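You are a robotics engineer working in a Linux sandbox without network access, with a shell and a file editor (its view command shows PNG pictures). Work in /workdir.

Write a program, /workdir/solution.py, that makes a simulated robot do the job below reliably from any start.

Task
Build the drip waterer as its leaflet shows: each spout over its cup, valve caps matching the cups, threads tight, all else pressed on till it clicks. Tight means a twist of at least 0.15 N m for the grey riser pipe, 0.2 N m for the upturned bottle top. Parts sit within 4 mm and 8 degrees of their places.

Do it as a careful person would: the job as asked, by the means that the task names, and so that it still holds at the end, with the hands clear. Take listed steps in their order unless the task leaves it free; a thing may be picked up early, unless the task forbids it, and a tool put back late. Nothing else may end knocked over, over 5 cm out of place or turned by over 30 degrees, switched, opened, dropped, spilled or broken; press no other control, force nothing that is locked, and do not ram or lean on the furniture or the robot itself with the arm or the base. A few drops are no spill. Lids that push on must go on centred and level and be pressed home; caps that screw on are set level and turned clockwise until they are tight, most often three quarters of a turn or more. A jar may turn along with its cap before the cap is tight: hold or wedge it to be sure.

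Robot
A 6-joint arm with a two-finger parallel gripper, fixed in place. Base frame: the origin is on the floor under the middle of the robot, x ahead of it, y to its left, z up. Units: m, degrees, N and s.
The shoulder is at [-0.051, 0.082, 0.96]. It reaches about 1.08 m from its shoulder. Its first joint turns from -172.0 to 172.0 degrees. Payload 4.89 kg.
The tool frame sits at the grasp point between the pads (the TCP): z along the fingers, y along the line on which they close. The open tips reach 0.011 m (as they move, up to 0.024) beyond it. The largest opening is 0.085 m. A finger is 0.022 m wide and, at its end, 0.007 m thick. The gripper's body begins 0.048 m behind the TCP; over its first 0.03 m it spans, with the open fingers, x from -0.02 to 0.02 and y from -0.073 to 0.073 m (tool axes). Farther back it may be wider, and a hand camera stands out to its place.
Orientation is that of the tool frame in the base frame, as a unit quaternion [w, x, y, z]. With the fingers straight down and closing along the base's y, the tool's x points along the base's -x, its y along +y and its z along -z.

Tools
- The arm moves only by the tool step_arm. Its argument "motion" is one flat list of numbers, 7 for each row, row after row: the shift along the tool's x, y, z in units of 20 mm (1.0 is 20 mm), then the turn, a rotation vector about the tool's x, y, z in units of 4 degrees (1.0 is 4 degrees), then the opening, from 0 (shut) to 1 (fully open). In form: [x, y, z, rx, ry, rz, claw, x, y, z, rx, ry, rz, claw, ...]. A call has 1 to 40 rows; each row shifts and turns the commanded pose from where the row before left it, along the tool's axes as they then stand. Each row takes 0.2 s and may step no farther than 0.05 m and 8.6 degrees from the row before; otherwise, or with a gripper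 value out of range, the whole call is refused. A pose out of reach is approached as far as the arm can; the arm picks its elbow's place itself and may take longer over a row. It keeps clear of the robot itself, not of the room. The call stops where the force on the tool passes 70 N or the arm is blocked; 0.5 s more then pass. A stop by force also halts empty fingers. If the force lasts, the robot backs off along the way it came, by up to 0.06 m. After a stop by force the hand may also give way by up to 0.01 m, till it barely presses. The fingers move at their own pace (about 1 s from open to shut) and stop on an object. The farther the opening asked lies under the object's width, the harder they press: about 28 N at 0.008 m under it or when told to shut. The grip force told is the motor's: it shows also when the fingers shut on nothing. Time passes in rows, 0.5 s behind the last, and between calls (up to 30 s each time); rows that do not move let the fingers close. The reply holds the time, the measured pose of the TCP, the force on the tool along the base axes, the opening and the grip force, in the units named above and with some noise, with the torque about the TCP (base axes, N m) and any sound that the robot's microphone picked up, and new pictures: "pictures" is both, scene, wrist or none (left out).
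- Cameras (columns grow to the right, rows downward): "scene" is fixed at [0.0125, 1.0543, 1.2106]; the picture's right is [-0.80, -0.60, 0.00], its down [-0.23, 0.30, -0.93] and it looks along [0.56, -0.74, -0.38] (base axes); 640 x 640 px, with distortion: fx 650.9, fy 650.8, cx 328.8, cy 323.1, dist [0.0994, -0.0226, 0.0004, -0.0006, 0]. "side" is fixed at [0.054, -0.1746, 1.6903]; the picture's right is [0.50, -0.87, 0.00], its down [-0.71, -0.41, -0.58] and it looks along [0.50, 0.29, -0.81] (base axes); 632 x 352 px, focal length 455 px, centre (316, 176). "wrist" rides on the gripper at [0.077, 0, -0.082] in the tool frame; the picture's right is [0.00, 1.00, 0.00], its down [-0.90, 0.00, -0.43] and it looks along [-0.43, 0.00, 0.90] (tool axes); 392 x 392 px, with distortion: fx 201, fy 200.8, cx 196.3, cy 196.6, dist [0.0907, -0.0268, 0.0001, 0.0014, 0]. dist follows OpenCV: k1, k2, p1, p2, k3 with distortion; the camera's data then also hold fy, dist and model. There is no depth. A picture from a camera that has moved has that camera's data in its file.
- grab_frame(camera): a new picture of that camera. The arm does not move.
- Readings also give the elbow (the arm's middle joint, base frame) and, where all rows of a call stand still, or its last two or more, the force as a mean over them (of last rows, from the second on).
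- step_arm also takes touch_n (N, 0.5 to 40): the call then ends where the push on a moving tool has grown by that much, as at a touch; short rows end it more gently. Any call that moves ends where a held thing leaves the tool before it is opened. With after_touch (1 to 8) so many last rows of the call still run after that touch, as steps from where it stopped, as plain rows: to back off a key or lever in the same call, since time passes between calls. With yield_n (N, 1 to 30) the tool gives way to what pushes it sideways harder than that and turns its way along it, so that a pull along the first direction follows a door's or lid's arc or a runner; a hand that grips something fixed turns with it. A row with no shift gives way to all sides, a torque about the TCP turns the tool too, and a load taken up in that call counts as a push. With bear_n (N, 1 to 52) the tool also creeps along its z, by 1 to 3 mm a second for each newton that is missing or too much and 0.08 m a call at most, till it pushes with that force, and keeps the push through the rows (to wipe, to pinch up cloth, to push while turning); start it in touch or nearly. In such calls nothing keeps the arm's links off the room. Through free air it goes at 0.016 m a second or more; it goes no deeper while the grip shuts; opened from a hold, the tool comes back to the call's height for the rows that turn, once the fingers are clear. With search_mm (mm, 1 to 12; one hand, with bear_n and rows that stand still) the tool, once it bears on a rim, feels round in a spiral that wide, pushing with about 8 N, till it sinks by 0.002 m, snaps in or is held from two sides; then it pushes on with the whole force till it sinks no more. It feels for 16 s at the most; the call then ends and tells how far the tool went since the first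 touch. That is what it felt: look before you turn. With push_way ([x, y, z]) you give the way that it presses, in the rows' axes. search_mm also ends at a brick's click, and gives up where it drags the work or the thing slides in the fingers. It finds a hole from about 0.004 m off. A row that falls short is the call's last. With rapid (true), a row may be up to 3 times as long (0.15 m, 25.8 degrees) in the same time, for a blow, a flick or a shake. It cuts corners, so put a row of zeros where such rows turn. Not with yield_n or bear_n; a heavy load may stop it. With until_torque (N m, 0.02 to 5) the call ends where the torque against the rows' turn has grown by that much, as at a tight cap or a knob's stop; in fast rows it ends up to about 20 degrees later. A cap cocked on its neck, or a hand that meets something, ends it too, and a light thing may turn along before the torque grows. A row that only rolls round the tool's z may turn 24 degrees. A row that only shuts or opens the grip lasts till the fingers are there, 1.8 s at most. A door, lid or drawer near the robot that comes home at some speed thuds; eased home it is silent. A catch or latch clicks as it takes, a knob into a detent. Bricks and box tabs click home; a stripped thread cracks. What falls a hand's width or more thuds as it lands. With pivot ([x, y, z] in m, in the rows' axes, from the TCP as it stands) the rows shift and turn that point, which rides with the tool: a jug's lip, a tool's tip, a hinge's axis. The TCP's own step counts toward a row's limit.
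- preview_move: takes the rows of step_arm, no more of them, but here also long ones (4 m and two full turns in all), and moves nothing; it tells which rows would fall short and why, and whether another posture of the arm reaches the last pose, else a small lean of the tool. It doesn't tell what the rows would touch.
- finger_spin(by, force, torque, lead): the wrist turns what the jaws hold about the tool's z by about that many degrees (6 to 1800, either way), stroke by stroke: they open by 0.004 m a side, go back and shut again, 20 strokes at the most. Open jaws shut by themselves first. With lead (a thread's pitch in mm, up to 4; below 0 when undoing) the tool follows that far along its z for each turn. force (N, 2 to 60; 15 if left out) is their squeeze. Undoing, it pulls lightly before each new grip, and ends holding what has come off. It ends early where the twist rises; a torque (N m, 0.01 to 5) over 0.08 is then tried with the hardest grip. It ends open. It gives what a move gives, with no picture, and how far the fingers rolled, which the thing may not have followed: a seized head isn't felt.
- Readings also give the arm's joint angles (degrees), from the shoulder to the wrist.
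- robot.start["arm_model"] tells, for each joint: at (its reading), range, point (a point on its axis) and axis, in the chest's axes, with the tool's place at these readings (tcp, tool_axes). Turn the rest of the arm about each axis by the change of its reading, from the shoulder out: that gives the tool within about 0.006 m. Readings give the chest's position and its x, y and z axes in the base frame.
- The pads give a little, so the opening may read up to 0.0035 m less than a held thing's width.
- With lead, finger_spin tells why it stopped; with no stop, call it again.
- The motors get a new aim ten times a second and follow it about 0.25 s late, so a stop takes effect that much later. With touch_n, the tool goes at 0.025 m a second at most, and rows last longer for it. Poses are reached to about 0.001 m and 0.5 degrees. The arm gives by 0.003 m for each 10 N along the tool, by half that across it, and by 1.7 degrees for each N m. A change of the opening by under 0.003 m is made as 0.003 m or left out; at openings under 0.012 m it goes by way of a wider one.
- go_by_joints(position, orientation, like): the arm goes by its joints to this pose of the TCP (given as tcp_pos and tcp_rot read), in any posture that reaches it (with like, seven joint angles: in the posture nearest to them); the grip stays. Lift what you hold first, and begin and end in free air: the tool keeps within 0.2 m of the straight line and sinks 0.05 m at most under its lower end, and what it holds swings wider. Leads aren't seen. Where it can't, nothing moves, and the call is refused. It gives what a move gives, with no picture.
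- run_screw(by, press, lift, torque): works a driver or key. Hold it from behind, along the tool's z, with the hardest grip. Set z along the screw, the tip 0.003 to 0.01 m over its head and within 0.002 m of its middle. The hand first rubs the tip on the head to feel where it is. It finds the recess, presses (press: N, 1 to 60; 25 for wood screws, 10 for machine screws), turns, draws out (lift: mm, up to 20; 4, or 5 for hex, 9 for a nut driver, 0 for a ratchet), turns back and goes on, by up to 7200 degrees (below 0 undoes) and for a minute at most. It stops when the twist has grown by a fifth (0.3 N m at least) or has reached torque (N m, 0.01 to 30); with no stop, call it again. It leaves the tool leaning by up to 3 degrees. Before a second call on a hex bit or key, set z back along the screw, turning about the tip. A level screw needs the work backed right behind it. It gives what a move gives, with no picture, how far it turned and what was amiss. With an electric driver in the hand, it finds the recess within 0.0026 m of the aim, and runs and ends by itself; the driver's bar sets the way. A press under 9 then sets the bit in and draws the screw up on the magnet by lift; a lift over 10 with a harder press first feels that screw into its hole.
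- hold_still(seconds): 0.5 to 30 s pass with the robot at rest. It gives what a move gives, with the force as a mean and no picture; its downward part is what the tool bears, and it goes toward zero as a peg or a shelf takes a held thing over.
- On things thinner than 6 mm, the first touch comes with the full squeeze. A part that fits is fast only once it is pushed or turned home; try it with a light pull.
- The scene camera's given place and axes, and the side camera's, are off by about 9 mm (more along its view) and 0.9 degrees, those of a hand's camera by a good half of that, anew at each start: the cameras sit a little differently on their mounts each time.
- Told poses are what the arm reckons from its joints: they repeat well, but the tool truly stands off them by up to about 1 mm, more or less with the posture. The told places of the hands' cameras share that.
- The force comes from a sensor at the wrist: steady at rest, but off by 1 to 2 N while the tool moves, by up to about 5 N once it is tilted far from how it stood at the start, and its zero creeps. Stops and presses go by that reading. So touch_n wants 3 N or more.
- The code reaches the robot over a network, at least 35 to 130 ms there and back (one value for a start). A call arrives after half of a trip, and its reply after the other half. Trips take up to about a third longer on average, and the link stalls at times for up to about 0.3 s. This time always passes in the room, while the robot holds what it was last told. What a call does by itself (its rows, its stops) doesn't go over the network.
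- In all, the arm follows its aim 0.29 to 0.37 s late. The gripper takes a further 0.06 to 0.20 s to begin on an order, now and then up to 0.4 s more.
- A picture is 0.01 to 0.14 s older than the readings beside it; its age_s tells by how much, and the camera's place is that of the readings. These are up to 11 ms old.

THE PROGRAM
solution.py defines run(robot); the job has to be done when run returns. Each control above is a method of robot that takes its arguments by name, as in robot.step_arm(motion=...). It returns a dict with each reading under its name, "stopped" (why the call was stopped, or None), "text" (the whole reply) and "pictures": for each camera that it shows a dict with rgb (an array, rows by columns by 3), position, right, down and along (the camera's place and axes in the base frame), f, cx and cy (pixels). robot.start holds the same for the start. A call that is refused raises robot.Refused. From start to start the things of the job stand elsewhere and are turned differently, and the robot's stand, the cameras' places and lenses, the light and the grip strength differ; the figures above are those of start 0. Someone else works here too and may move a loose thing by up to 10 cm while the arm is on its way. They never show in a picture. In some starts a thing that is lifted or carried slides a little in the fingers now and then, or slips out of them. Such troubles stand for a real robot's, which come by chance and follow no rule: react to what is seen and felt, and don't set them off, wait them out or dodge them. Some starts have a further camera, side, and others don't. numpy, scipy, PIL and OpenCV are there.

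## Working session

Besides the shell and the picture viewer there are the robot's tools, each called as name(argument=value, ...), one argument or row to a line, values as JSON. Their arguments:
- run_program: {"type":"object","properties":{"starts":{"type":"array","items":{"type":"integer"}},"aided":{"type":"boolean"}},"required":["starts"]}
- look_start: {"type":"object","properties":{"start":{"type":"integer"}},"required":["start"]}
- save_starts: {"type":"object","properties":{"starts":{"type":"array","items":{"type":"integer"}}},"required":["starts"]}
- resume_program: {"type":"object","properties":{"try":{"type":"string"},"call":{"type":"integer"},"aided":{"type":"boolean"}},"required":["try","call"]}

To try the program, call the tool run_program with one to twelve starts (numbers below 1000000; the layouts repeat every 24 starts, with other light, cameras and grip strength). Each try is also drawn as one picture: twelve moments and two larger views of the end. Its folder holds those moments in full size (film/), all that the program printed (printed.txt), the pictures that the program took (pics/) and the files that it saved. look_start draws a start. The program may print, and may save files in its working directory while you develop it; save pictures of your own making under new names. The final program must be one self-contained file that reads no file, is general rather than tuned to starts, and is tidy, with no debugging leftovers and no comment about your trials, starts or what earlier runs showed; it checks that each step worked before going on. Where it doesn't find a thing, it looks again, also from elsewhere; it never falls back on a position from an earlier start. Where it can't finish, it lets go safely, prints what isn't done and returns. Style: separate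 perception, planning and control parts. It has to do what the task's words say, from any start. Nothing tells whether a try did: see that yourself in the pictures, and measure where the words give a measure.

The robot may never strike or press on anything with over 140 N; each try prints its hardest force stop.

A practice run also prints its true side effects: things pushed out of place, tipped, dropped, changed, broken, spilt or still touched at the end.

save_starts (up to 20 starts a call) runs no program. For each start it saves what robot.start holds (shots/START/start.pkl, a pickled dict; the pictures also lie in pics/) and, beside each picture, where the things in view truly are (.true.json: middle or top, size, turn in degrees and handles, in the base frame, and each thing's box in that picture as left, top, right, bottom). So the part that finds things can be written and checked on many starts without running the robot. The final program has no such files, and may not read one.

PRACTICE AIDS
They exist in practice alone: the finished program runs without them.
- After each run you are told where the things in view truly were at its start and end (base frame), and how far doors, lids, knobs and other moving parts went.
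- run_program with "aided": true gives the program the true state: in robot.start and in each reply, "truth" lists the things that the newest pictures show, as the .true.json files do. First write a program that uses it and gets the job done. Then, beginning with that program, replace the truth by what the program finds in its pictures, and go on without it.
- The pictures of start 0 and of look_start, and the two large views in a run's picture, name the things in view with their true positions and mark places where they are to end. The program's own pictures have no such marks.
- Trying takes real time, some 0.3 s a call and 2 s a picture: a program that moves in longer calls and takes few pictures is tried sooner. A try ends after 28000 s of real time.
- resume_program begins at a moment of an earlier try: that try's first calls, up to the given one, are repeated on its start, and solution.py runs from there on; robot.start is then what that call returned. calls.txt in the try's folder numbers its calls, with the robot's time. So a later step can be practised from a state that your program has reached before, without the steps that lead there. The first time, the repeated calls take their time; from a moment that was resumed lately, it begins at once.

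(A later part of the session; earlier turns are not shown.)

View /workdir/v/a.png

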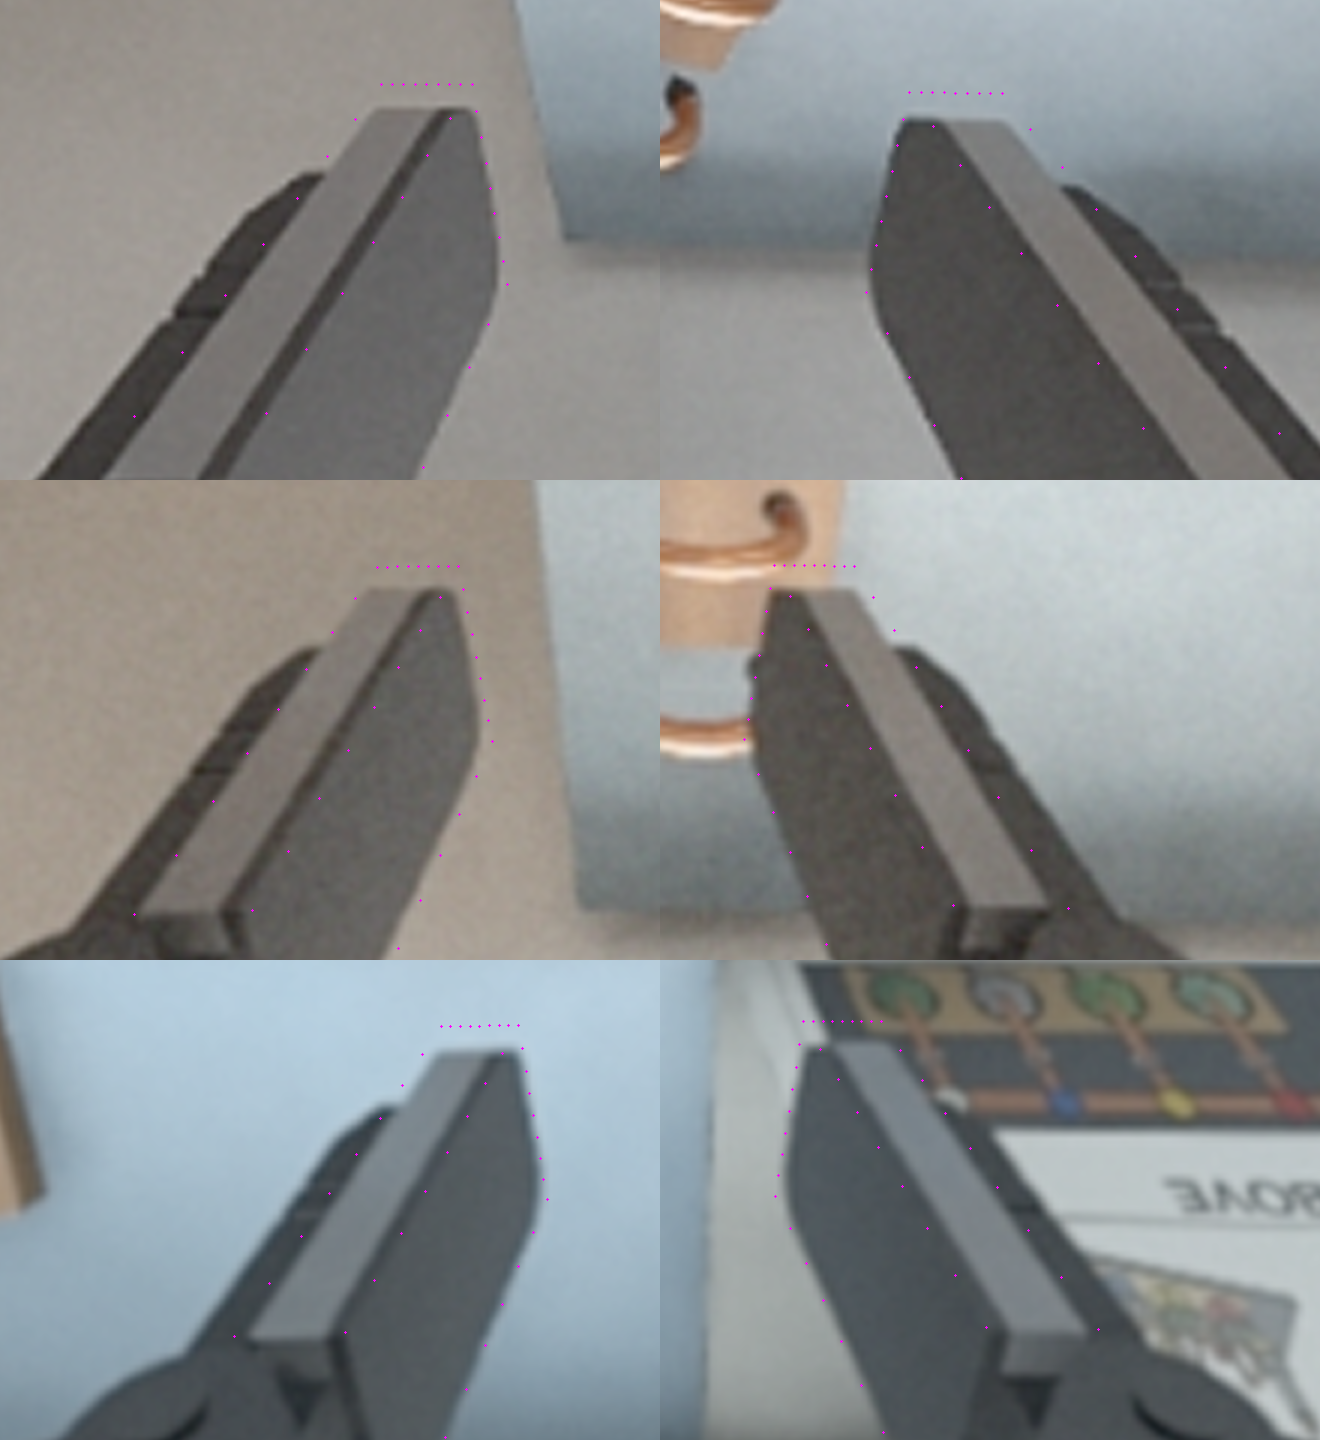

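```bash
cd /workdir; ls; ls src dev; wc -l src/*; cat src/a_geometry.py src/a2_shapes.py
```

```text
__pycache__
dev
ex0.py
lib0.py
mont.py
pics
runs
shots
solution.py
src
start0
tr.py
v
dev:
b1.py
b2.py
b3.py
b4.py
b5.py
b6.py
b7.py
b8.py
cal.pkl
ef.py
h1.py
k1.py
k2.py
m.py
p1.py
p2.py
x0.pkl

src:
a2_shapes.py
a_geometry.py
b_models.py
c_arm.py
d_view.py
e_perceive.py
g_control.py
  195 src/a2_shapes.py
   93 src/a_geometry.py
   96 src/b_models.py
   97 src/c_arm.py
  139 src/d_view.py
  127 src/e_perceive.py
   73 src/g_control.py
  820 total
"""Builds the drip waterer of the leaflet with a six-joint arm and its wrist camera.

The file runs from the general to the particular: geometry, models of the parts and of the
robot, perception, planning, control and, last, the job itself. Lengths are in metres, angles
in degrees unless a name says otherwise, and poses are 4 x 4 matrices in the robot's base frame.
"""
import functools
import itertools

import cv2
import numpy as np
from scipy.spatial.transform import Rotation

# ======================================================================================
# Geometry
# ======================================================================================

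X, Y, Z = np.eye(3)


def unit(v):
    v = np.asarray(v, float)
    return v / (np.linalg.norm(v, axis=-1, keepdims=True) + 1e-12)


def wrap(angle):
    return (angle + 180.0) % 360.0 - 180.0


def shift(x=0.0, y=0.0, z=0.0):
    pose = np.eye(4)
    pose[:3, 3] = x, y, z
    return pose


def turn(axis, angle):
    pose = np.eye(4)
    pose[:3, :3] = cv2.Rodrigues(np.radians(angle) * np.asarray(axis, float))[0]
    return pose


def twist(v):
    """The pose of a shift v[:3] and a rotation vector v[3:] in radians."""
    pose = shift(*v[:3])
    pose[:3, :3] = cv2.Rodrigues(np.array(v[3:], float))[0]
    return pose


def inverse(pose):
    out = np.eye(4)
    out[:3, :3] = pose[:3, :3].T
    out[:3, 3] = -pose[:3, 3] @ pose[:3, :3]
    return out


def apply(pose, points):
    return np.asarray(points, float) @ pose[:3, :3].T + pose[:3, 3]


def rotation_vector(pose):
    return np.degrees(Rotation.from_matrix(pose[:3, :3]).as_rotvec())


def heading(v):
    return float(np.degrees(np.arctan2(v[1], v[0])))


def angle_between(u, v):
    return float(np.degrees(np.arccos(np.clip(unit(u) @ unit(v), -1, 1))))


def gap(a, b):
    """The distance and the angle between two poses."""
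    step = inverse(a) @ b
    return np.linalg.norm(step[:3, 3]), np.linalg.norm(rotation_vector(step))


def blend(a, b, share):
    step = inverse(a) @ b
    return a @ twist(share * np.r_[step[:3, 3], np.radians(rotation_vector(step))])


def along(origin, axis):
    """A pose at origin whose z runs along axis."""
    axis = unit(axis)
    return shift(*origin) @ turn(Z, heading(axis)) @ turn(Y, angle_between(axis, Z))


def flat(x, y, z, yaw=0.0):
    return shift(x, y, z) @ turn(Z, yaw)


FLIP = turn(Y, 180)


# ======================================================================================
# Shapes: what a model is made of, how far it is from a point and how its outline looks
# ======================================================================================

class Solids:
    """A set of boxes and of cylinders that are round about their own z."""

    def __init__(self, poses=(), halves=(), is_round=()):
        self.poses = np.array(poses, float).reshape(-1, 4, 4)
        self.halves = np.array(halves, float).reshape(-1, 3)
        self.is_round = np.array(is_round, bool)

    @staticmethod
    def join(sets):
        sets = [Solids(), *sets]
        return Solids(*(np.concatenate([getattr(s, key) for s in sets]) for key in ("poses", "halves", "is_round")))

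    def moved(self, pose):
        return Solids(pose @ self.poses, self.halves, self.is_round)

    def grown(self, margin):
        return Solids(self.poses, np.maximum(self.halves + margin, 1e-4), self.is_round)

    def only(self, chosen):
        return Solids(self.poses[chosen], self.halves[chosen], self.is_round[chosen])

    def near(self, point, radius):
        return self.only(self.distances([point])[:, 0] < radius)

    def local(self, points):
        return (np.asarray(points, float)[None] - self.poses[:, None, :3, 3]) @ self.poses[:, :3, :3]

    def distances(self, points):
        """Signed distances, solids by points."""
        q = np.abs(self.local(points))
        q[self.is_round, :, :2] = np.linalg.norm(q[self.is_round, :, :2], axis=2, keepdims=True) * [1, -1]
        q -= self.halves[:, None]
        return np.linalg.norm(np.maximum(q, 0), axis=2) + np.minimum(q.max(axis=2), 0)

    def distance(self, points):
        return self.distances(points).min(axis=0, initial=1.0)

    def hide(self, points, eye):
        """Which of the points the eye cannot see for these solids."""
        if not len(points):
            return np.zeros(0, bool)
        middle = points.mean(axis=0)
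        reach = np.linalg.norm(points - middle, axis=1).max() + np.linalg.norm(eye - middle) / 20
        near = self.only(self.distances(np.linspace(middle, eye, 11)).min(axis=1) < reach)
        start = near.local(points)
        ray = near.local([eye]) - start + 1e-9
        low, high = (-near.halves[:, None] - start) / ray, (near.halves[:, None] - start) / ray
        enter, leave = np.minimum(low, high), np.maximum(low, high)
        s, d = start[near.is_round, :, :2], ray[near.is_round, :, :2]
        a, b = (d * d).sum(axis=2), (s * d).sum(axis=2)
        root = b * b - a * ((s * s).sum(axis=2) - near.halves[near.is_round, :1] ** 2)
        root = np.sign(root) * np.sqrt(np.abs(root))
        enter[near.is_round, :, 0], leave[near.is_round, :, 0] = (-b - root) / a, (-b + root) / a
        return (np.maximum(enter.max(axis=2), 0) < np.minimum(leave.min(axis=2), 1)).any(axis=0)

    def spheres(self):
        """Rows of centre and radius that fill the solids, for collision checks."""
        rows = []
        for pose, half, is_round in zip(self.poses, self.halves, self.is_round):
            radius = max(half.min(), half.max() / 8)
            counts = np.ceil(np.maximum(half - radius, 0) / radius / 0.7 - 1e-6).astype(int) + 1
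            grid = np.array(list(itertools.product(*(np.linspace(-1, 1, n) for n in counts))))
            grid *= np.maximum(half - radius, 0)
            if is_round:
                grid[:, :2] *= np.minimum(1, (half[0] - radius) / (np.hypot(*grid[:, :2].T) + 1e-9))[:, None]
            rows.append(np.c_[apply(pose, grid), np.full(len(grid), radius)])
        return np.concatenate(rows)


def cuboid(x, y, z):
    """The solid that spans the given ranges."""
    low, high = np.array([x, y, z], float).T
    return Solids([shift(*(low + high) / 2)], [np.abs(high - low) / 2], [False])


def rod(start, end, radius):
    start, end = np.asarray(start, float), np.asarray(end, float)
    half = np.linalg.norm(end - start) / 2
    return Solids([along((start + end) / 2, end - start)], [[radius, radius, half]], [True])


class Lathe:
    """A body of revolution about a vertical line; its profile lists (radius, height) from the foot up."""

    def __init__(self, colour, profile, at=(0.0, 0.0), trust=1.0):
        self.colour, self.origin, self.trust = colour, np.array([*at, 0.0]), trust
        self.profile = p = np.array([(0, profile[0][1]), *profile, (0, profile[-1][1])], float)
        step = np.diff(p, axis=0)
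        self.lengths = np.linalg.norm(step, axis=1)
        self.normals = np.c_[step[:, 1], -step[:, 0]] / self.lengths[:, None]
        self.solids = Solids.join(rod(self.origin + a[1] * Z, self.origin + b[1] * Z, max(a[0], b[0]) * 0.7
                                      + min(a[0], b[0]) * 0.3) for a, b in zip(p, p[1:]) if b[1] > a[1])
        counts = np.ceil(self.lengths / 0.004).astype(int)
        self.face = np.repeat(np.arange(len(step)), counts)
        self.samples = np.concatenate([a + d * ((np.arange(n) + 0.5) / n)[:, None]
                                       for a, d, n in zip(p, step, counts)])

    @staticmethod
    def spin(profile_vectors, angle):
        r, z = profile_vectors.T
        return np.c_[r * np.cos(angle), r * np.sin(angle), z]

    def unhidden(self, points, eye):
        probes = points[:, None] + unit(eye - points)[:, None] * np.geomspace(0.002, 0.12, 16)[:, None]
        r, z = self.profile[1:-1].T
        wall = np.interp(probes[..., 2], z + 1e-7 * np.arange(len(z)), r, left=0, right=0)
        return (np.hypot(probes[..., 0], probes[..., 1]) + 0.0005 > wall).all(axis=1)

    def outline(self, eye):
        """Points, tangents and weights of the silhouette and of the sharp rims."""
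        eye = eye - self.origin
        distance, bearing = np.hypot(eye[0], eye[1]) + 1e-9, np.arctan2(eye[1], eye[0])
        normal = self.normals[self.face]
        cosine = ((self.samples - [0, eye[2]]) * normal).sum(axis=1) / (np.maximum(normal[:, 0], 1e-3) * distance)
        on = (np.abs(cosine) < 0.97) & (normal[:, 0] > 0.2)
        parts = []
        for side in (1, -1):
            angle = bearing + side * np.arccos(cosine[on])
            parts.append((self.spin(self.samples[on], angle), self.spin(normal[on, ::-1] * [-1, 1], angle),
                          np.ones(on.sum())))
        for (r, z), below, above in zip(self.profile[1:-1], self.normals, self.normals[1:]):
            if below[0] * above[1] <= below[1] * above[0]:
                continue
            angle = np.linspace(0, 2 * np.pi, int(np.clip(r / 0.0005, 10, 44)), endpoint=False)
            facing = [n[0] * (distance * np.cos(angle - bearing) - r) + n[1] * (eye[2] - z) > 0 for n in (below, above)]
            weight = (facing[0] != facing[1]) + 0.4 * (facing[0] & facing[1]) * (below @ above < 0.7)
            parts.append((self.spin(np.array([[r, z]] * len(angle)), angle),
                          np.c_[-np.sin(angle), np.cos(angle), 0 * angle], weight))
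        points, tangents, weights = (np.concatenate(column) for column in zip(*parts))
        keep = weights > 0
        keep[keep] = self.unhidden(points[keep], eye)
        return points[keep] + self.origin, tangents[keep], weights[keep] * self.trust

    def skin(self, eye):
        """Points of the surface that face the eye."""
        eye = eye - self.origin
        rows = np.repeat(np.arange(len(self.face)), 5)
        angle = np.arctan2(eye[1], eye[0]) + np.tile([-2.4, -0.8, 0, 0.8, 2.4], len(self.face))
        points, normals = self.spin(self.samples[rows], angle), self.spin(self.normals[self.face[rows]], angle)
        points = points[(normals * unit(eye - points)).sum(axis=1) > 0.4]
        return points[self.unhidden(points, eye)] + self.origin


class Slab:
    """A box with round holes in its top, given as (x, y, radius); only the rims of its top are traced."""

    def __init__(self, colour, x, y, z, holes=(), trust=1.0):
        self.colour, self.solids, self.trust = colour, cuboid(x, y, z), trust
        corners = np.array([(x[0], y[0], z[1]), (x[1], y[0], z[1]), (x[1], y[1], z[1]), (x[0], y[1], z[1])])
        points, tangents = [], []
        for a, b in zip(corners, np.roll(corners, -1, axis=0)):
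            points.append(np.linspace(a, b, int(np.clip(np.linalg.norm(b - a) / 0.006, 8, 30)))[1:-1])
            tangents.append(np.tile(unit(b - a), (len(points[-1]), 1)))
        angle = np.linspace(0, 2 * np.pi, 32, endpoint=False)
        grid = np.array([(u, v, z[1]) for u in np.linspace(*x, 14)[1:-1] for v in np.linspace(*y, 8)[1:-1]])
        for u, v, radius in holes:
            points.append(np.c_[u + radius * np.cos(angle), v + radius * np.sin(angle), z[1] + 0 * angle])
            tangents.append(np.c_[np.sin(angle), -np.cos(angle), 0 * angle])
            grid = grid[np.hypot(grid[:, 0] - u, grid[:, 1] - v) > radius + 0.003]
        self.points, self.tangents, self.grid = np.concatenate(points), np.concatenate(tangents), grid

    def outline(self, eye):
        keep = (np.cross(self.tangents, Z) * unit(eye - self.points)).sum(axis=1) < 0.02
        return self.points[keep], self.tangents[keep], np.full(keep.sum(), self.trust)

    def skin(self, eye):
        return self.grid


class Tube:
    """A round bar along a path of points."""

    def __init__(self, colour, path, radius, trust=1.0):
        self.colour, self.radius, self.trust = colour, radius, trust
        path = np.array(path, float)
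        self.solids = Solids.join(rod(a, b, radius) for a, b in zip(path, path[1:]))
        self.points = np.concatenate([np.linspace(a, b, 2 * n + 1)[1::2] for a, b in zip(path, path[1:])
                                      for n in [int(np.clip(np.linalg.norm(b - a) / 0.004, 1, 24))]])
        self.tangents = unit(np.gradient(self.points, axis=0))

    def outline(self, eye):
        side = np.cross(self.tangents, unit(eye - self.points))
        keep = np.linalg.norm(side, axis=1) > 0.4
        points, tangents, side = self.points[keep], self.tangents[keep], unit(side[keep]) * self.radius
        return np.r_[points + side, points - side], np.r_[tangents, tangents], np.full(2 * keep.sum(), self.trust)

    def skin(self, eye):
        return self.points + unit(eye - self.points) * self.radius
```

```bash
cd /workdir; cat src/b_models.py src/c_arm.py
```

```text
# ======================================================================================
# Models of the parts. Each stands on its origin with z up, as it does in the finished waterer.
# ======================================================================================

class Kind:
    """The model of a thing.

    rests: the ways it may rest, as (pose on a level face, [(colour, height) at which to look for it]).
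    grips: where the fingers may take it, as (height on its axis, width there, depths of the fingertips).
    symmetric: turning it about its own z changes nothing.
    """

    def __init__(self, shapes, rests=(), grips=(), symmetric=True):
        self.shapes, self.grips, self.symmetric = shapes, grips, symmetric
        self.solids = Solids.join(shape.solids for shape in shapes)
        self.spheres = self.solids.spheres() if grips else None
        ends = np.concatenate([apply(pose, [half, -half]) for pose, half in zip(self.solids.poses, self.solids.halves)])
        self.centre = (ends.min(axis=0) + ends.max(axis=0)) / 2
        self.radius = np.linalg.norm(ends - self.centre, axis=1).max()
        self.rests = [(shift(*-apply(pose, self.centre)[:2]) @ pose, layers) for pose, layers in rests]


def resting(tilt, height, axis=Y):
    return shift(z=height) @ turn(axis, tilt)


def arc(centre, radii, angles):
    """Points of an ellipse in the x-z plane."""
    angles = np.radians(angles)
    return np.c_[centre[0] + radii[0] * np.cos(angles), 0 * angles, centre[1] + radii[1] * np.sin(angles)]


UPRIGHT = np.eye(4)
COLOUR_ORDER = ("red", "yellow", "blue", "white")
STATIONS = (-0.095, -0.020, 0.055, 0.130)
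CUP_ROW, SPOUT_ROW, VALVE_ROW = -0.0417, 0.018, 0.056
STUD_X, DRAIN_X = -0.165, 0.178
SLATE_TOP, SHOULDER_TOP, PIPE_LENGTH, BOTTLE_LENGTH = 0.018, 0.044, 0.110, 0.125
RACK_TOP, RACK_PEGS = 0.012, (-0.09, -0.03, 0.03, 0.09)


def fitting(x, y, body, stem, top):
    profile = [(body, SLATE_TOP), (body, SHOULDER_TOP), (stem, SHOULDER_TOP), (stem, top)]
    return Lathe("brass", profile, (x, y), trust=0.3)


BASE = Kind([Slab("slate", (-0.2, 0.2), (-0.0785, 0.0785), (0, 0.017), trust=0.15),
             Slab("tray", (-0.1317, 0.1667), (-0.0757, -0.0077), (0.017, 0.026),
                  [(x, CUP_ROW, 0.0214) for x in STATIONS]),
             Tube("copper", [(STUD_X, VALVE_ROW, 0.03), (DRAIN_X, VALVE_ROW, 0.03)], 0.006, trust=0.1),
             *(fitting(x, SPOUT_ROW, 0.0085, 0.003, 0.058) for x in STATIONS),
             *(fitting(x, VALVE_ROW, 0.010, 0.0026, 0.055) for x in STATIONS),
             fitting(STUD_X, VALVE_ROW, 0.016, 0.0073, 0.055), fitting(DRAIN_X, VALVE_ROW, 0.010, 0.005, 0.055)],
            [(UPRIGHT, [("tray", 0.025), ("slate", 0.016)])], symmetric=False)
RACK = Kind([Slab("wood", (-0.040, 0.110), (-0.125, 0.125), (0, RACK_TOP))],
            [(UPRIGHT, [("wood", 0.011)])], symmetric=False)
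BLOCK = Kind([Slab("wood", (-0.030, 0.030), (-0.04, 0.04), (0, 0.030), [(0, 0, 0.0066)]),
              Slab("wood", (-0.115, -0.030), (-0.04, 0.04), (0, 0.012)),
              Lathe("wood", [(0.0106, 0.012), (0.0106, 0.0305)], (-0.078, 0))],
             [(UPRIGHT, [("wood", 0.011)])], symmetric=False)


def cup(colour):
    body = [(0.0200, 0), (0.0234, 0.012), (0.0266, 0.024), (0.0270, 0.036), (0.0258, 0.0525)]
    return Kind([Lathe(colour, body), Lathe("plant", [(0.021, 0.0526), (0.020, 0.066), (0.010, 0.074)], trust=0),
                 Tube(colour, arc((0.028, 0.034), (0.014, 0.0125), np.linspace(-85, 85, 6)), 0.003)],
                [(UPRIGHT, [(colour, 0.012), ("plant", 0.062)])], [(0.033, 0.054, (0.009,))], symmetric=False)


def cap(colour, radius, height):
    layers = [(colour, 0.012)]
    return Kind([Lathe(colour, [(radius, 0), (radius, height)])], [(UPRIGHT, layers)],
                [(0.012, 2 * radius, (0.009, 0.005))])


SPOUT = Kind([Lathe("black", [(0.0088, 0), (0.0088, 0.026)]),
              Tube("copper", [(0, 0, 0.026), *arc((0.030, 0.075), (0.030, 0.030), np.linspace(180, 0, 9))], 0.005),
              Lathe("black", [(0.004, 0.060), (0.0058, 0.066), (0.0058, 0.075)], (0.060, 0), trust=0.5)],
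             [], [(0.068, 0.010, (0.018,))], symmetric=False)
PIPE = Kind([Lathe("grey", [(0.016, 0), (0.016, 0.030), (0.012, 0.030), (0.012, 0.0933), (0.014, 0.0933),
                            (0.014, 0.0974), (0.0106, 0.0974), (0.0106, PIPE_LENGTH)])],
            [(UPRIGHT, [("grey", 0.015), ("grey", 0.085)]), (resting(91.7, 0.017), [("grey", 0.016)])],
            [(0.074, 0.024, (0.016, 0.008)), (0.056, 0.024, (0.009,))])
STRAINER = Kind([Lathe("grey", [(0.005, 0), (0.005, 0.0246)], trust=0.5),
                 Lathe("orange", [(0.0083, 0.0246), (0.0083, 0.041)])],
                [(UPRIGHT, [("orange", 0.033)]), (resting(84, 0.005), [("orange", 0.008)])],
                [(0.034, 0.0166, (0.007, 0.004))])
BOTTLE = Kind([Lathe("green", [(0.015, 0), (0.015, 0.022), (0.0205, 0.034), (0.0255, 0.046), (0.0285, 0.058),
                               (0.0285, BOTTLE_LENGTH)])],
              [(resting(0, 0.012), [("green", 0.06), ("green", 0.12)]), (resting(90, 0.0285), [("green", 0.028)])],
              [(0.105, 0.057, (0.015,)), (0.085, 0.057, (0.018,)), (0.070, 0.057, (0.018,))])
LID = Kind([Lathe("green", [(0.025, 0), (0.025, 0.0055), (0.030, 0.0055), (0.030, 0.0105), (0.009, 0.014),
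                            (0.009, 0.030)])],
           [(UPRIGHT, [("green", 0.009)])], [(0.024, 0.018, (0.008, 0.004))])


# ======================================================================================
# Model of the robot
# ======================================================================================

SHOULDER = np.array([0.06, 0.0, 0.96])
UPPER_ARM, FOREARM, WRIST_SIDE, WRIST_LINK, HAND_LENGTH = 0.425, 0.392, 0.134, 0.100, 0.242
JOINT_RANGE = np.array([[-165, 165], [-90, 108], [12, 152], [-60, 268], [22, 158], [-171, 171]])
MAX_OPENING = 0.085


def arm_frames(q):
    """The elbow, the two wrist points, the normal of the arm's plane and the tool's pose."""
    q1, q2, q3, q4, q5, q6 = np.radians(q)
    out, normal = np.array([np.cos(q1), np.sin(q1), 0]), np.array([-np.sin(q1), np.cos(q1), 0])
    elbow = SHOULDER + UPPER_ARM * (np.sin(q2) * out + np.cos(q2) * Z)
    wrist = elbow + FOREARM * (np.sin(q2 + q3) * out + np.cos(q2 + q3) * Z)
    slope = q2 + q3 - q4
    link = np.cos(slope) * out - np.sin(slope) * Z
    centre = wrist + WRIST_SIDE * normal + WRIST_LINK * link
    z = np.cos(q5) * normal + np.sin(q5) * np.cross(normal, link)
    x = -np.cos(q6) * link - np.sin(q6) * np.cross(z, link)
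    tool = np.eye(4)
    tool[:3] = np.c_[x, np.cross(z, x), z, centre + HAND_LENGTH * z]
    return elbow, wrist, centre, normal, tool


def joints_for(tool):
    """The joint angles of a tool pose with the elbow up, or None if it is out of range."""
    x, z = tool[:3, 0], tool[:3, 2]
    centre = tool[:3, 3] - HAND_LENGTH * z - SHOULDER
    radius = np.hypot(centre[0], centre[1])
    if radius < WRIST_SIDE + 0.06:
        return None
    q1 = np.arctan2(centre[1], centre[0]) - np.arcsin(WRIST_SIDE / radius)
    out, normal = np.array([np.cos(q1), np.sin(q1), 0]), np.array([-np.sin(q1), np.cos(q1), 0])
    slope = np.arctan2(-(z @ out), -z[2])
    link = np.cos(slope) * out - np.sin(slope) * Z
    wrist = centre - WRIST_LINK * link
    a, b = wrist @ out, wrist[2]
    cosine = (a * a + b * b - UPPER_ARM ** 2 - FOREARM ** 2) / (2 * UPPER_ARM * FOREARM)
    if abs(cosine) > 1:
        return None
    q3 = np.arccos(cosine)
    q2 = np.arctan2(a, b) - np.arctan2(FOREARM * np.sin(q3), UPPER_ARM + FOREARM * cosine)
    q6 = np.arctan2(link @ tool[:3, 1], -(link @ x))
    q = np.degrees([q1, q2, q3, q2 + q3 - slope, np.arccos(np.clip(z @ normal, -1, 1)), q6])
    return q if np.all((q > JOINT_RANGE[:, 0]) & (q < JOINT_RANGE[:, 1])) else None


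CAMERA_MOUNT = shift(0.07694, -0.00007, -0.08134) @ turn(Y, -25.48) @ turn(Z, 90)


def tip_reach(opening):
    """How far the fingertips stand beyond the tool's point."""
    return np.sqrt(0.0575 ** 2 - (opening / 2 - 0.0057) ** 2) - 0.033


def link(start, end, width, thickness):
    """A flat link of a finger between two (y, z) points of the tool frame."""
    (y0, z0), (y1, z1) = start, end
    pose = shift(0, (y0 + y1) / 2, (z0 + z1) / 2) @ turn(X, -np.degrees(np.arctan2(y1 - y0, z1 - z0)))
    return Solids([pose], [[width / 2, thickness / 2, (np.hypot(y1 - y0, z1 - z0) + thickness) / 2]], [False])


@functools.lru_cache(maxsize=None)
def hand_solids(opening_mm):
    """The gripper without its camera, in the tool frame."""
    inner, tip = opening_mm / 2000, tip_reach(opening_mm / 1000)
    knuckle = np.array([inner + 0.0075, tip - 0.0445])
    joint = knuckle + [0.018, -0.0065]
    swing = np.arctan2(0.037, 0.044) - np.arctan2(knuckle[0] - 0.0132, knuckle[1] + 0.0775) - 0.119
    crank = np.array([0.0306 + 0.0317 * np.cos(swing), -0.0835 + 0.0317 * np.sin(swing)])
    finger = Solids.join([cuboid((-0.011, 0.011), (inner, inner + 0.0075), (tip - 0.0375, tip)),
                          link(knuckle + [0.001, 0.020], joint, 0.016, 0.012),
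                          link(knuckle, (0.0132, -0.0775), 0.039, 0.013),
                          link(joint, crank, 0.027, 0.013), link(crank, (0.0306, -0.0835), 0.027, 0.013)])
    return Solids.join([finger, finger.moved(turn(Z, 180)), cuboid((-0.02, 0.02), (-0.04, 0.04), (-0.1, -0.063)),
                        rod(-0.16 * Z, -0.08 * Z, 0.04)])


@functools.lru_cache(maxsize=None)
def hand_spheres(opening_mm):
    """The gripper with its camera and bracket, in the tool frame."""
    extras = [(0.083, 0, -0.094, 0.027), (0.056, 0, -0.11, 0.016), (0, 0, -0.165, 0.046), (0, 0, -0.2, 0.046),
              *((-0.044, y, z, 0.019) for y in (-0.01, 0.01) for z in (-0.082, -0.102))]
    return np.r_[hand_solids(opening_mm).spheres(), extras]


def arm_spheres(q):
    """The wrist, the forearm and the elbow."""
    elbow, wrist, centre, normal, tool = arm_frames(q)
    bend = wrist + WRIST_SIDE * normal
    chains = [(elbow, wrist, 9, 0.055), (elbow, elbow + 0.14 * normal, 3, 0.075), (wrist, bend, 4, 0.055),
              (bend - 0.15 * (centre - bend), centre, 3, 0.055), (centre, centre - 0.02 * tool[:3, 2], 2, 0.055)]
    return np.concatenate([np.c_[np.linspace(a, b, n), np.full(n, r)] for a, b, n, r in chains])
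```

```bash
cd /workdir; cat src/d_view.py src/e_perceive.py src/g_control.py
```

```text
# ======================================================================================
# Perception
# ======================================================================================

TABLE_RGB = np.array([0.62, 0.75, 0.86])

# Hue, saturation and brightness (the table's is 0.86) as (low, high, softness), in light balanced on the table.
COLOURS = {
    "table": ((190, 225, 10), (0.17, 0.42, 0.06), (0.25, 9, 0.1)),
    "red": ((342, 368, 8), (0.38, 1, 0.1), (0.2, 9, 0.1)),
    "orange": ((16, 32, 6), (0.55, 1, 0.12), (0.5, 9, 0.2)),
    "yellow": ((42, 62, 6), (0.5, 1, 0.12), (0.25, 9, 0.1)),
    "green": ((115, 165, 12), (0.25, 1, 0.08), (0.25, 9, 0.1)),
    "blue": ((212, 235, 6), (0.52, 1, 0.08), (0.15, 9, 0.08)),
    "white": ((0, 360, 1), (0, 0.13, 0.06), (0.45, 9, 0.2)),
    "grey": ((0, 360, 1), (0, 0.14, 0.06), (0.3, 0.95, 0.12)),
    "black": ((0, 360, 1), (0, 0.3, 0.1), (0, 0.33, 0.12)),
    "slate": ((0, 360, 1), (0, 0.25, 0.1), (0.1, 0.55, 0.12)),
    "plant": ((0, 360, 1), (0, 1, 0.1), (0, 0.35, 0.15)),
    "tray": ((28, 45, 5), (0.25, 0.65, 0.1), (0.6, 9, 0.2)),
    "wood": ((15, 32, 5), (0.25, 0.7, 0.1), (0.3, 9, 0.15)),
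    "brass": ((35, 62, 8), (0.3, 1, 0.15), (0.15, 9, 0.1)),
    "copper": ((10, 32, 6), (0.3, 1, 0.15), (0.15, 9, 0.1)),
}


def told_pose(picture):
    u, _, vt = np.linalg.svd(np.array([picture["right"], picture["down"], picture["along"]], float).T)
    pose = shift(*picture["position"])
    pose[:3, :3] = u @ vt
    return pose


def sample(image, pixels, interpolation=cv2.INTER_LINEAR):
    """The image's values at a grid or a list of pixels."""
    grid = pixels.astype(np.float32).reshape(len(pixels), -1, 2)
    values = cv2.remap(image, grid, None, interpolation, borderMode=cv2.BORDER_REPLICATE)
    return values.reshape(pixels.shape[:-1] + image.shape[2:])


class Camera:
    """The wrist camera: its lens, and what is learnt about its mount and its colours."""

    def __init__(self, picture):
        self.matrix = np.array([[picture["f"], 0, picture["cx"]], [0, picture.get("fy", picture["f"]), picture["cy"]],
                                [0, 0, 1]], float)
        self.distortion = np.array(picture.get("dist", np.zeros(5)), float)
        self.size = np.array(picture["rgb"].shape[1::-1])
        self.correction = np.eye(4)
        self.table_tints = []

    def pixels(self, points):
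        """Where points of the camera's frame show; those far outside the view go far outside the picture."""
        depth = np.maximum(points[..., 2], 1e-4)
        x, y = points[..., 0] / depth, points[..., 1] / depth
        r2 = np.minimum(x * x + y * y, 2.5)
        k1, k2, p1, p2, k3 = self.distortion
        gain = 1 + r2 * (k1 + r2 * (k2 + r2 * k3))
        u, v = x * gain + 2 * p1 * x * y + p2 * (r2 + 2 * x * x), y * gain + p1 * (r2 + 2 * y * y) + 2 * p2 * x * y
        pixels = np.stack([u, v], axis=-1) * self.matrix.diagonal()[:2] + self.matrix[:2, 2]
        return np.where((r2 < 2.5)[..., None], pixels, -1000.0)

    def inside(self, pixels, border=4):
        return ((pixels > border) & (pixels < self.size - 1 - border)).all(axis=-1)

    @functools.lru_cache(maxsize=None)
    def past_hand(self, opening_mm):
        """A mask of the pixels that surely look past the gripper."""
        grid = np.stack(np.meshgrid(*(np.linspace(0, n - 1, n // 4) for n in self.size)), axis=-1)
        rays = cv2.undistortPoints(grid.reshape(-1, 1, 2), self.matrix, self.distortion).reshape(-1, 2)
        far = apply(CAMERA_MOUNT, 0.2 * np.c_[rays, np.ones(len(rays))])
        hidden = hand_solids(opening_mm).grown(0.005).hide(far, CAMERA_MOUNT[:3, 3])
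        return cv2.resize((~hidden).reshape(grid.shape[:2]).astype(np.float32), tuple(self.size))


class View:
    """One picture of the wrist camera."""

    def __init__(self, camera, picture, opening):
        self.camera, self.told, self.opening_mm = camera, told_pose(picture), round(opening * 1000)
        self.tool = self.told @ inverse(CAMERA_MOUNT)
        self.hand = hand_solids(self.opening_mm).grown(0.0012).moved(self.tool)
        self.rgb = picture["rgb"]
        self.gain = self.balance()

    def balance(self):
        """The gains that give the table its known colour, or the usual ones if little of it shows."""
        pixels = self.rgb[::3, ::3].reshape(-1, 3).astype(np.float32) / 255
        hue, saturation, value = cv2.cvtColor(pixels[None], cv2.COLOR_RGB2HSV)[0].T
        table = pixels[(np.abs(hue - 207) < 25) & (np.abs(saturation - 0.28) < 0.15) & (value > 0.45)]
        if len(table) > 0.1 * len(pixels) or not self.camera.table_tints:
            self.camera.table_tints.append(np.median(table, axis=0) if len(table) else TABLE_RGB)
            level = self.camera.table_tints[-1][1]
        else:
            level = np.median(self.camera.table_tints, axis=0)[1]
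        tint = np.median([t / t[1] for t in self.camera.table_tints], axis=0)
        return (TABLE_RGB / tint / level / 255).astype(np.float32)

    def image(self):
        return cv2.GaussianBlur(self.rgb.astype(np.float32), (0, 0), 0.6)

    @property
    def pose(self):
        return self.told @ self.camera.correction

    @property
    def eye(self):
        return self.pose[:3, 3]

    def project(self, points):
        return self.camera.pixels(apply(inverse(self.pose), points))

    def likeness(self, colour, pixels):
        """From 0 to 1, how well the picture shows that colour at these pixels."""
        rgb = sample(self.image, pixels) * self.gain
        hsv = cv2.cvtColor(rgb.reshape(1, -1, 3), cv2.COLOR_RGB2HSV).reshape(rgb.shape)
        ranges = np.array(COLOURS[colour], np.float32)
        off = hsv - ranges[:, :2].mean(axis=1)
        off[..., 0] = wrap(off[..., 0])
        return np.clip(1 - (np.abs(off) - (ranges[:, 1] - ranges[:, 0]) / 2) / ranges[:, 2], 0, 1).prod(axis=-1)

    def edges(self, points, tangents, reach):
        """The nearest strong edge across each outline point: its pixel, the normal, its distance and a weight."""
        pixels = self.project(points)
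        run = unit(self.project(points + 1e-4 * tangents) - pixels)
        normal = run[:, ::-1] * [1, -1]
        steps = np.arange(-reach - 1, reach + 1.01, 0.25)
        probes = pixels[:, None] + normal[:, None] * steps[:, None]
        profile = sum(sample(self.image, probes + k * run[:, None], cv2.INTER_CUBIC) for k in (-1, 0, 1)) / 3
        slope, steps = np.linalg.norm(profile[:, 4:] - profile[:, :-4], axis=2), steps[2:-2]
        peak = slope[:, 1:-1] * (slope[:, 1:-1] >= np.maximum(slope[:, 2:], slope[:, :-2]))
        best = np.argmax(peak * np.exp(-(steps[1:-1] / reach) ** 2), axis=1)
        rows = np.arange(len(points))
        before, at, after = (slope[rows, best + k] for k in range(3))
        offset = steps[best + 1] + np.clip((before - after) / (before - 2 * at + after - 1e-9) / 8, -0.25, 0.25)
        return pixels + normal * offset[:, None], normal, offset, np.clip((peak[rows, best] - 3) / 10, 0, 1)


class Thing:
    """A part or a piece of furniture, with its pose and the views that have shown it there."""

    def __init__(self, name, kind, pose=None):
        self.name, self.kind, self.pose = name, kind, pose
        self.views = []

    @property
    def solids(self):
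        return self.kind.solids.moved(self.pose)

    @property
    def centre(self):
        return apply(self.pose, self.kind.centre)


def visible(kind, pose, view, others, trace):
    """For each shape, what trace(shape, eye) gives, kept where the view shows it, in the model's frame."""
    back = inverse(pose)
    eye = apply(back, view.eye)
    screen = Solids.join([others, view.hand]).moved(back)
    found = []
    for shape in kind.shapes:
        columns = trace(shape, eye)
        keep = view.camera.inside(view.project(apply(pose, columns[0])))
        rest = Solids.join([screen, *(s.solids for s in kind.shapes if s is not shape)])
        keep[keep] = ~rest.hide(columns[0][keep] + 0.003 * unit(eye - columns[0][keep]), eye)
        found.append([column[keep] for column in columns])
    return found


def outline(kind, pose, view, others):
    traced = visible(kind, pose, view, others, lambda shape, eye: shape.outline(eye))
    points, tangents, weights = (np.concatenate(column) for column in zip(*traced))
    return points[weights > 0], tangents[weights > 0], weights[weights > 0]


def skin(kind, pose, view, others):
    traced = visible(kind, pose, view, others, lambda shape, eye: [shape.skin(eye)])
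    return [(shape.colour, points) for shape, (points,) in zip(kind.shapes, traced) if len(points)]


SLIDING = np.eye(6)[[0, 1, 5]]
LEVEL = np.eye(6)[[0, 1, 2, 5]]
FREE = np.eye(6)


def fit(kind, pose, views, others, freedom, reaches=(3, 2, 1.5), calibrate=False):
    """Moves the model, by the twists in freedom about its centre, till its outline lies on the pictures' edges.

    With calibrate the correction of the camera's mount is fitted along with it.
    """
    camera, count = views[0].camera, len(freedom) + 6 * calibrate
    stiffness = np.r_[np.abs(freedom) @ [1e4, 1e4, 1e4, 10, 10, 10], [1e4, 1e4, 1e4, 1e3, 1e3, 1e3] * calibrate]

    def changed(x):
        centre = shift(*apply(pose, kind.centre))
        moved = centre @ twist(x[:len(freedom)] @ freedom) @ inverse(centre) @ pose
        return moved, camera.correction @ twist(x[len(freedom):]) if calibrate else camera.correction

    def misses(x):
        moved, correction = changed(x)
        return np.concatenate([((camera.pixels(apply(inverse(view.told @ correction) @ moved, points)) - edge)
                                * normal).sum(axis=1) for view, points, edge, normal, _ in found])

    traced, traced_at = None, pose
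    for reach in reaches:
        if traced is None or gap(pose, traced_at)[0] > 0.004 or gap(pose, traced_at)[1] > 3:
            traced, traced_at = [(view, *outline(kind, pose, view, others)) for view in views], pose
        found = []
        for view, points, tangents, weights in traced:
            if len(points):
                edge, normal, _, strength = view.edges(apply(pose, points), tangents @ pose[:3, :3].T, reach)
                found.append((view, points, edge, normal, weights * strength))
        if not found:
            break
        miss, x = misses(np.zeros(count)), np.zeros(count)
        slopes = np.stack([(misses(step) - miss) / 1e-5 for step in np.eye(count) * 1e-5], axis=1)
        trust = np.concatenate([row[-1] for row in found]) * (np.abs(slopes).max(axis=1) < 1e5)
        for scale in reach * np.array([1, 0.6, 0.4, 0.25, 0.2, 0.2]):
            weight = trust / (1 + ((miss + slopes @ x) / scale) ** 2)
            x = -np.linalg.solve(slopes.T @ (slopes * weight[:, None]) + np.diag(stiffness), slopes.T @ (weight * miss))
        pose, camera.correction = changed(x)
    return pose


def agreement(kind, pose, views, others):
    """The share of the outline that lies on edges, the share of the skin in its colour, and how much shows."""
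    edge_sum = edge_count = colour_sum = colour_count = 0.0
    for view in views:
        points, tangents, weights = outline(kind, pose, view, others)
        if len(points):
            _, _, offset, strength = view.edges(apply(pose, points), tangents @ pose[:3, :3].T, 3)
            edge_sum += weights @ (np.minimum(2 * strength, 1) * np.exp(-(offset / 1.2) ** 2))
            edge_count += weights.sum()
        for colour, points in skin(kind, pose, view, others):
            colour_sum += view.likeness(colour, view.project(apply(pose, points))).sum()
            colour_count += len(points)
    return edge_sum / (edge_count + 1e-9), colour_sum / (colour_count + 1e-9), edge_count


class PlanView:
    """Maps of where a colour lies at a given height, fused from several views."""

    def __init__(self, views, x, y, cell=0.004):
        self.views, self.cell = views, cell
        self.grid = np.stack(np.meshgrid(np.arange(*x, cell), np.arange(*y, cell), [0.0], indexing="ij"), -1)[:, :, 0]

    @functools.lru_cache(maxsize=4)
    def sightings(self, z):
        points, rows = self.grid + z * Z, []
        for view in self.views:
            pixels = view.project(points)
            seen = view.camera.inside(pixels) & (sample(view.camera.past_hand(view.opening_mm), pixels) > 0.99)
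            if seen.any():
                rays = unit(view.eye - points[seen])
                rows.append((view, seen, pixels[seen], rays[:, 2] ** 2 / np.linalg.norm(view.eye - points[seen], axis=1)))
        return rows

    def share(self, colour, z):
        total, weights = np.zeros(self.grid.shape[:2], np.float32), np.zeros(self.grid.shape[:2], np.float32)
        for view, seen, pixels, weight in self.sightings(z):
            total[seen] += weight * view.likeness(colour, pixels)
            weights[seen] += weight
        return total / (weights + 1e-6), weights


# ======================================================================================
# Control
# ======================================================================================

class Trouble(Exception):
    """A step did not work as planned; the job looks again and tries anew."""


class Arm:
    """The robot's controls in terms of poses. It tracks the commanded pose, to which rows are relative."""

    def __init__(self, robot):
        self.robot, self.reading = robot, robot.start
        self.offsets = []
        self.note_offset(robot.start["pictures"]["wrist"])
        self.aim, self.asked, self.sounds = self.pose, MAX_OPENING, []

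    def note_offset(self, picture):
        """The told place of the camera gives the tool's place more finely than its own reading."""
        tool = told_pose(picture) @ inverse(CAMERA_MOUNT)
        self.offsets.append(tool[:3, 3] - self.reading["tcp_pos"])

    @property
    def pose(self):
        w, x, y, z = self.reading["tcp_rot"]
        pose = shift(*(self.reading["tcp_pos"] + np.median(self.offsets, axis=0)))
        pose[:3, :3] = Rotation.from_quat([x, y, z, w]).as_matrix()
        return pose

    @property
    def opening(self):
        return float(np.clip(self.reading["opening"], 0, MAX_OPENING))

    def rows(self, poses):
        steps = [inverse(a) @ b for a, b in zip([self.aim, *poses], poses)]
        return [float(v) for step in steps
                for v in (*step[:3, 3] / 0.02, *rotation_vector(step) / 4, self.asked / MAX_OPENING)]

    def send(self, poses, **options):
        """One call of at most 40 rows; tells whether it ran to its end."""
        self.reading = self.robot.step_arm(motion=self.rows(poses), **options)
        text = self.reading["text"]
        self.sounds += [sound for line in text.splitlines() if line.startswith("heard")
                        for sound in ("snap", "pop", "thud", "crack") if sound in line]
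        finished = not self.reading["stopped"] and "out of reach" not in text
        if not finished or "bear_n" in options:
            self.aim = self.pose
        else:
            self.aim = poses[-1] if options else blend(poses[-1], self.pose, 0.25)
        return finished

    def follow(self, poses, **options):
        return all(self.send(poses[i:i + 40], **options) for i in range(0, len(poses), 40))

    def reaches(self, poses):
        """Asks the robot whether it can follow the poses without meeting itself."""
        sparse = poses[::-max(2, -(-len(poses) // 40))][::-1]
        try:
            return "fall short" not in self.robot.preview_move(motion=self.rows(sparse))["text"]
        except self.robot.Refused:
            return True

    def grip(self, opening):
        self.asked = float(np.clip(opening, 0, MAX_OPENING))
        self.send([self.aim])
        return self.opening

    def photograph(self):
        picture = self.robot.grab_frame(camera="wrist")["pictures"]["wrist"]
        self.note_offset(picture)
        return picture
```

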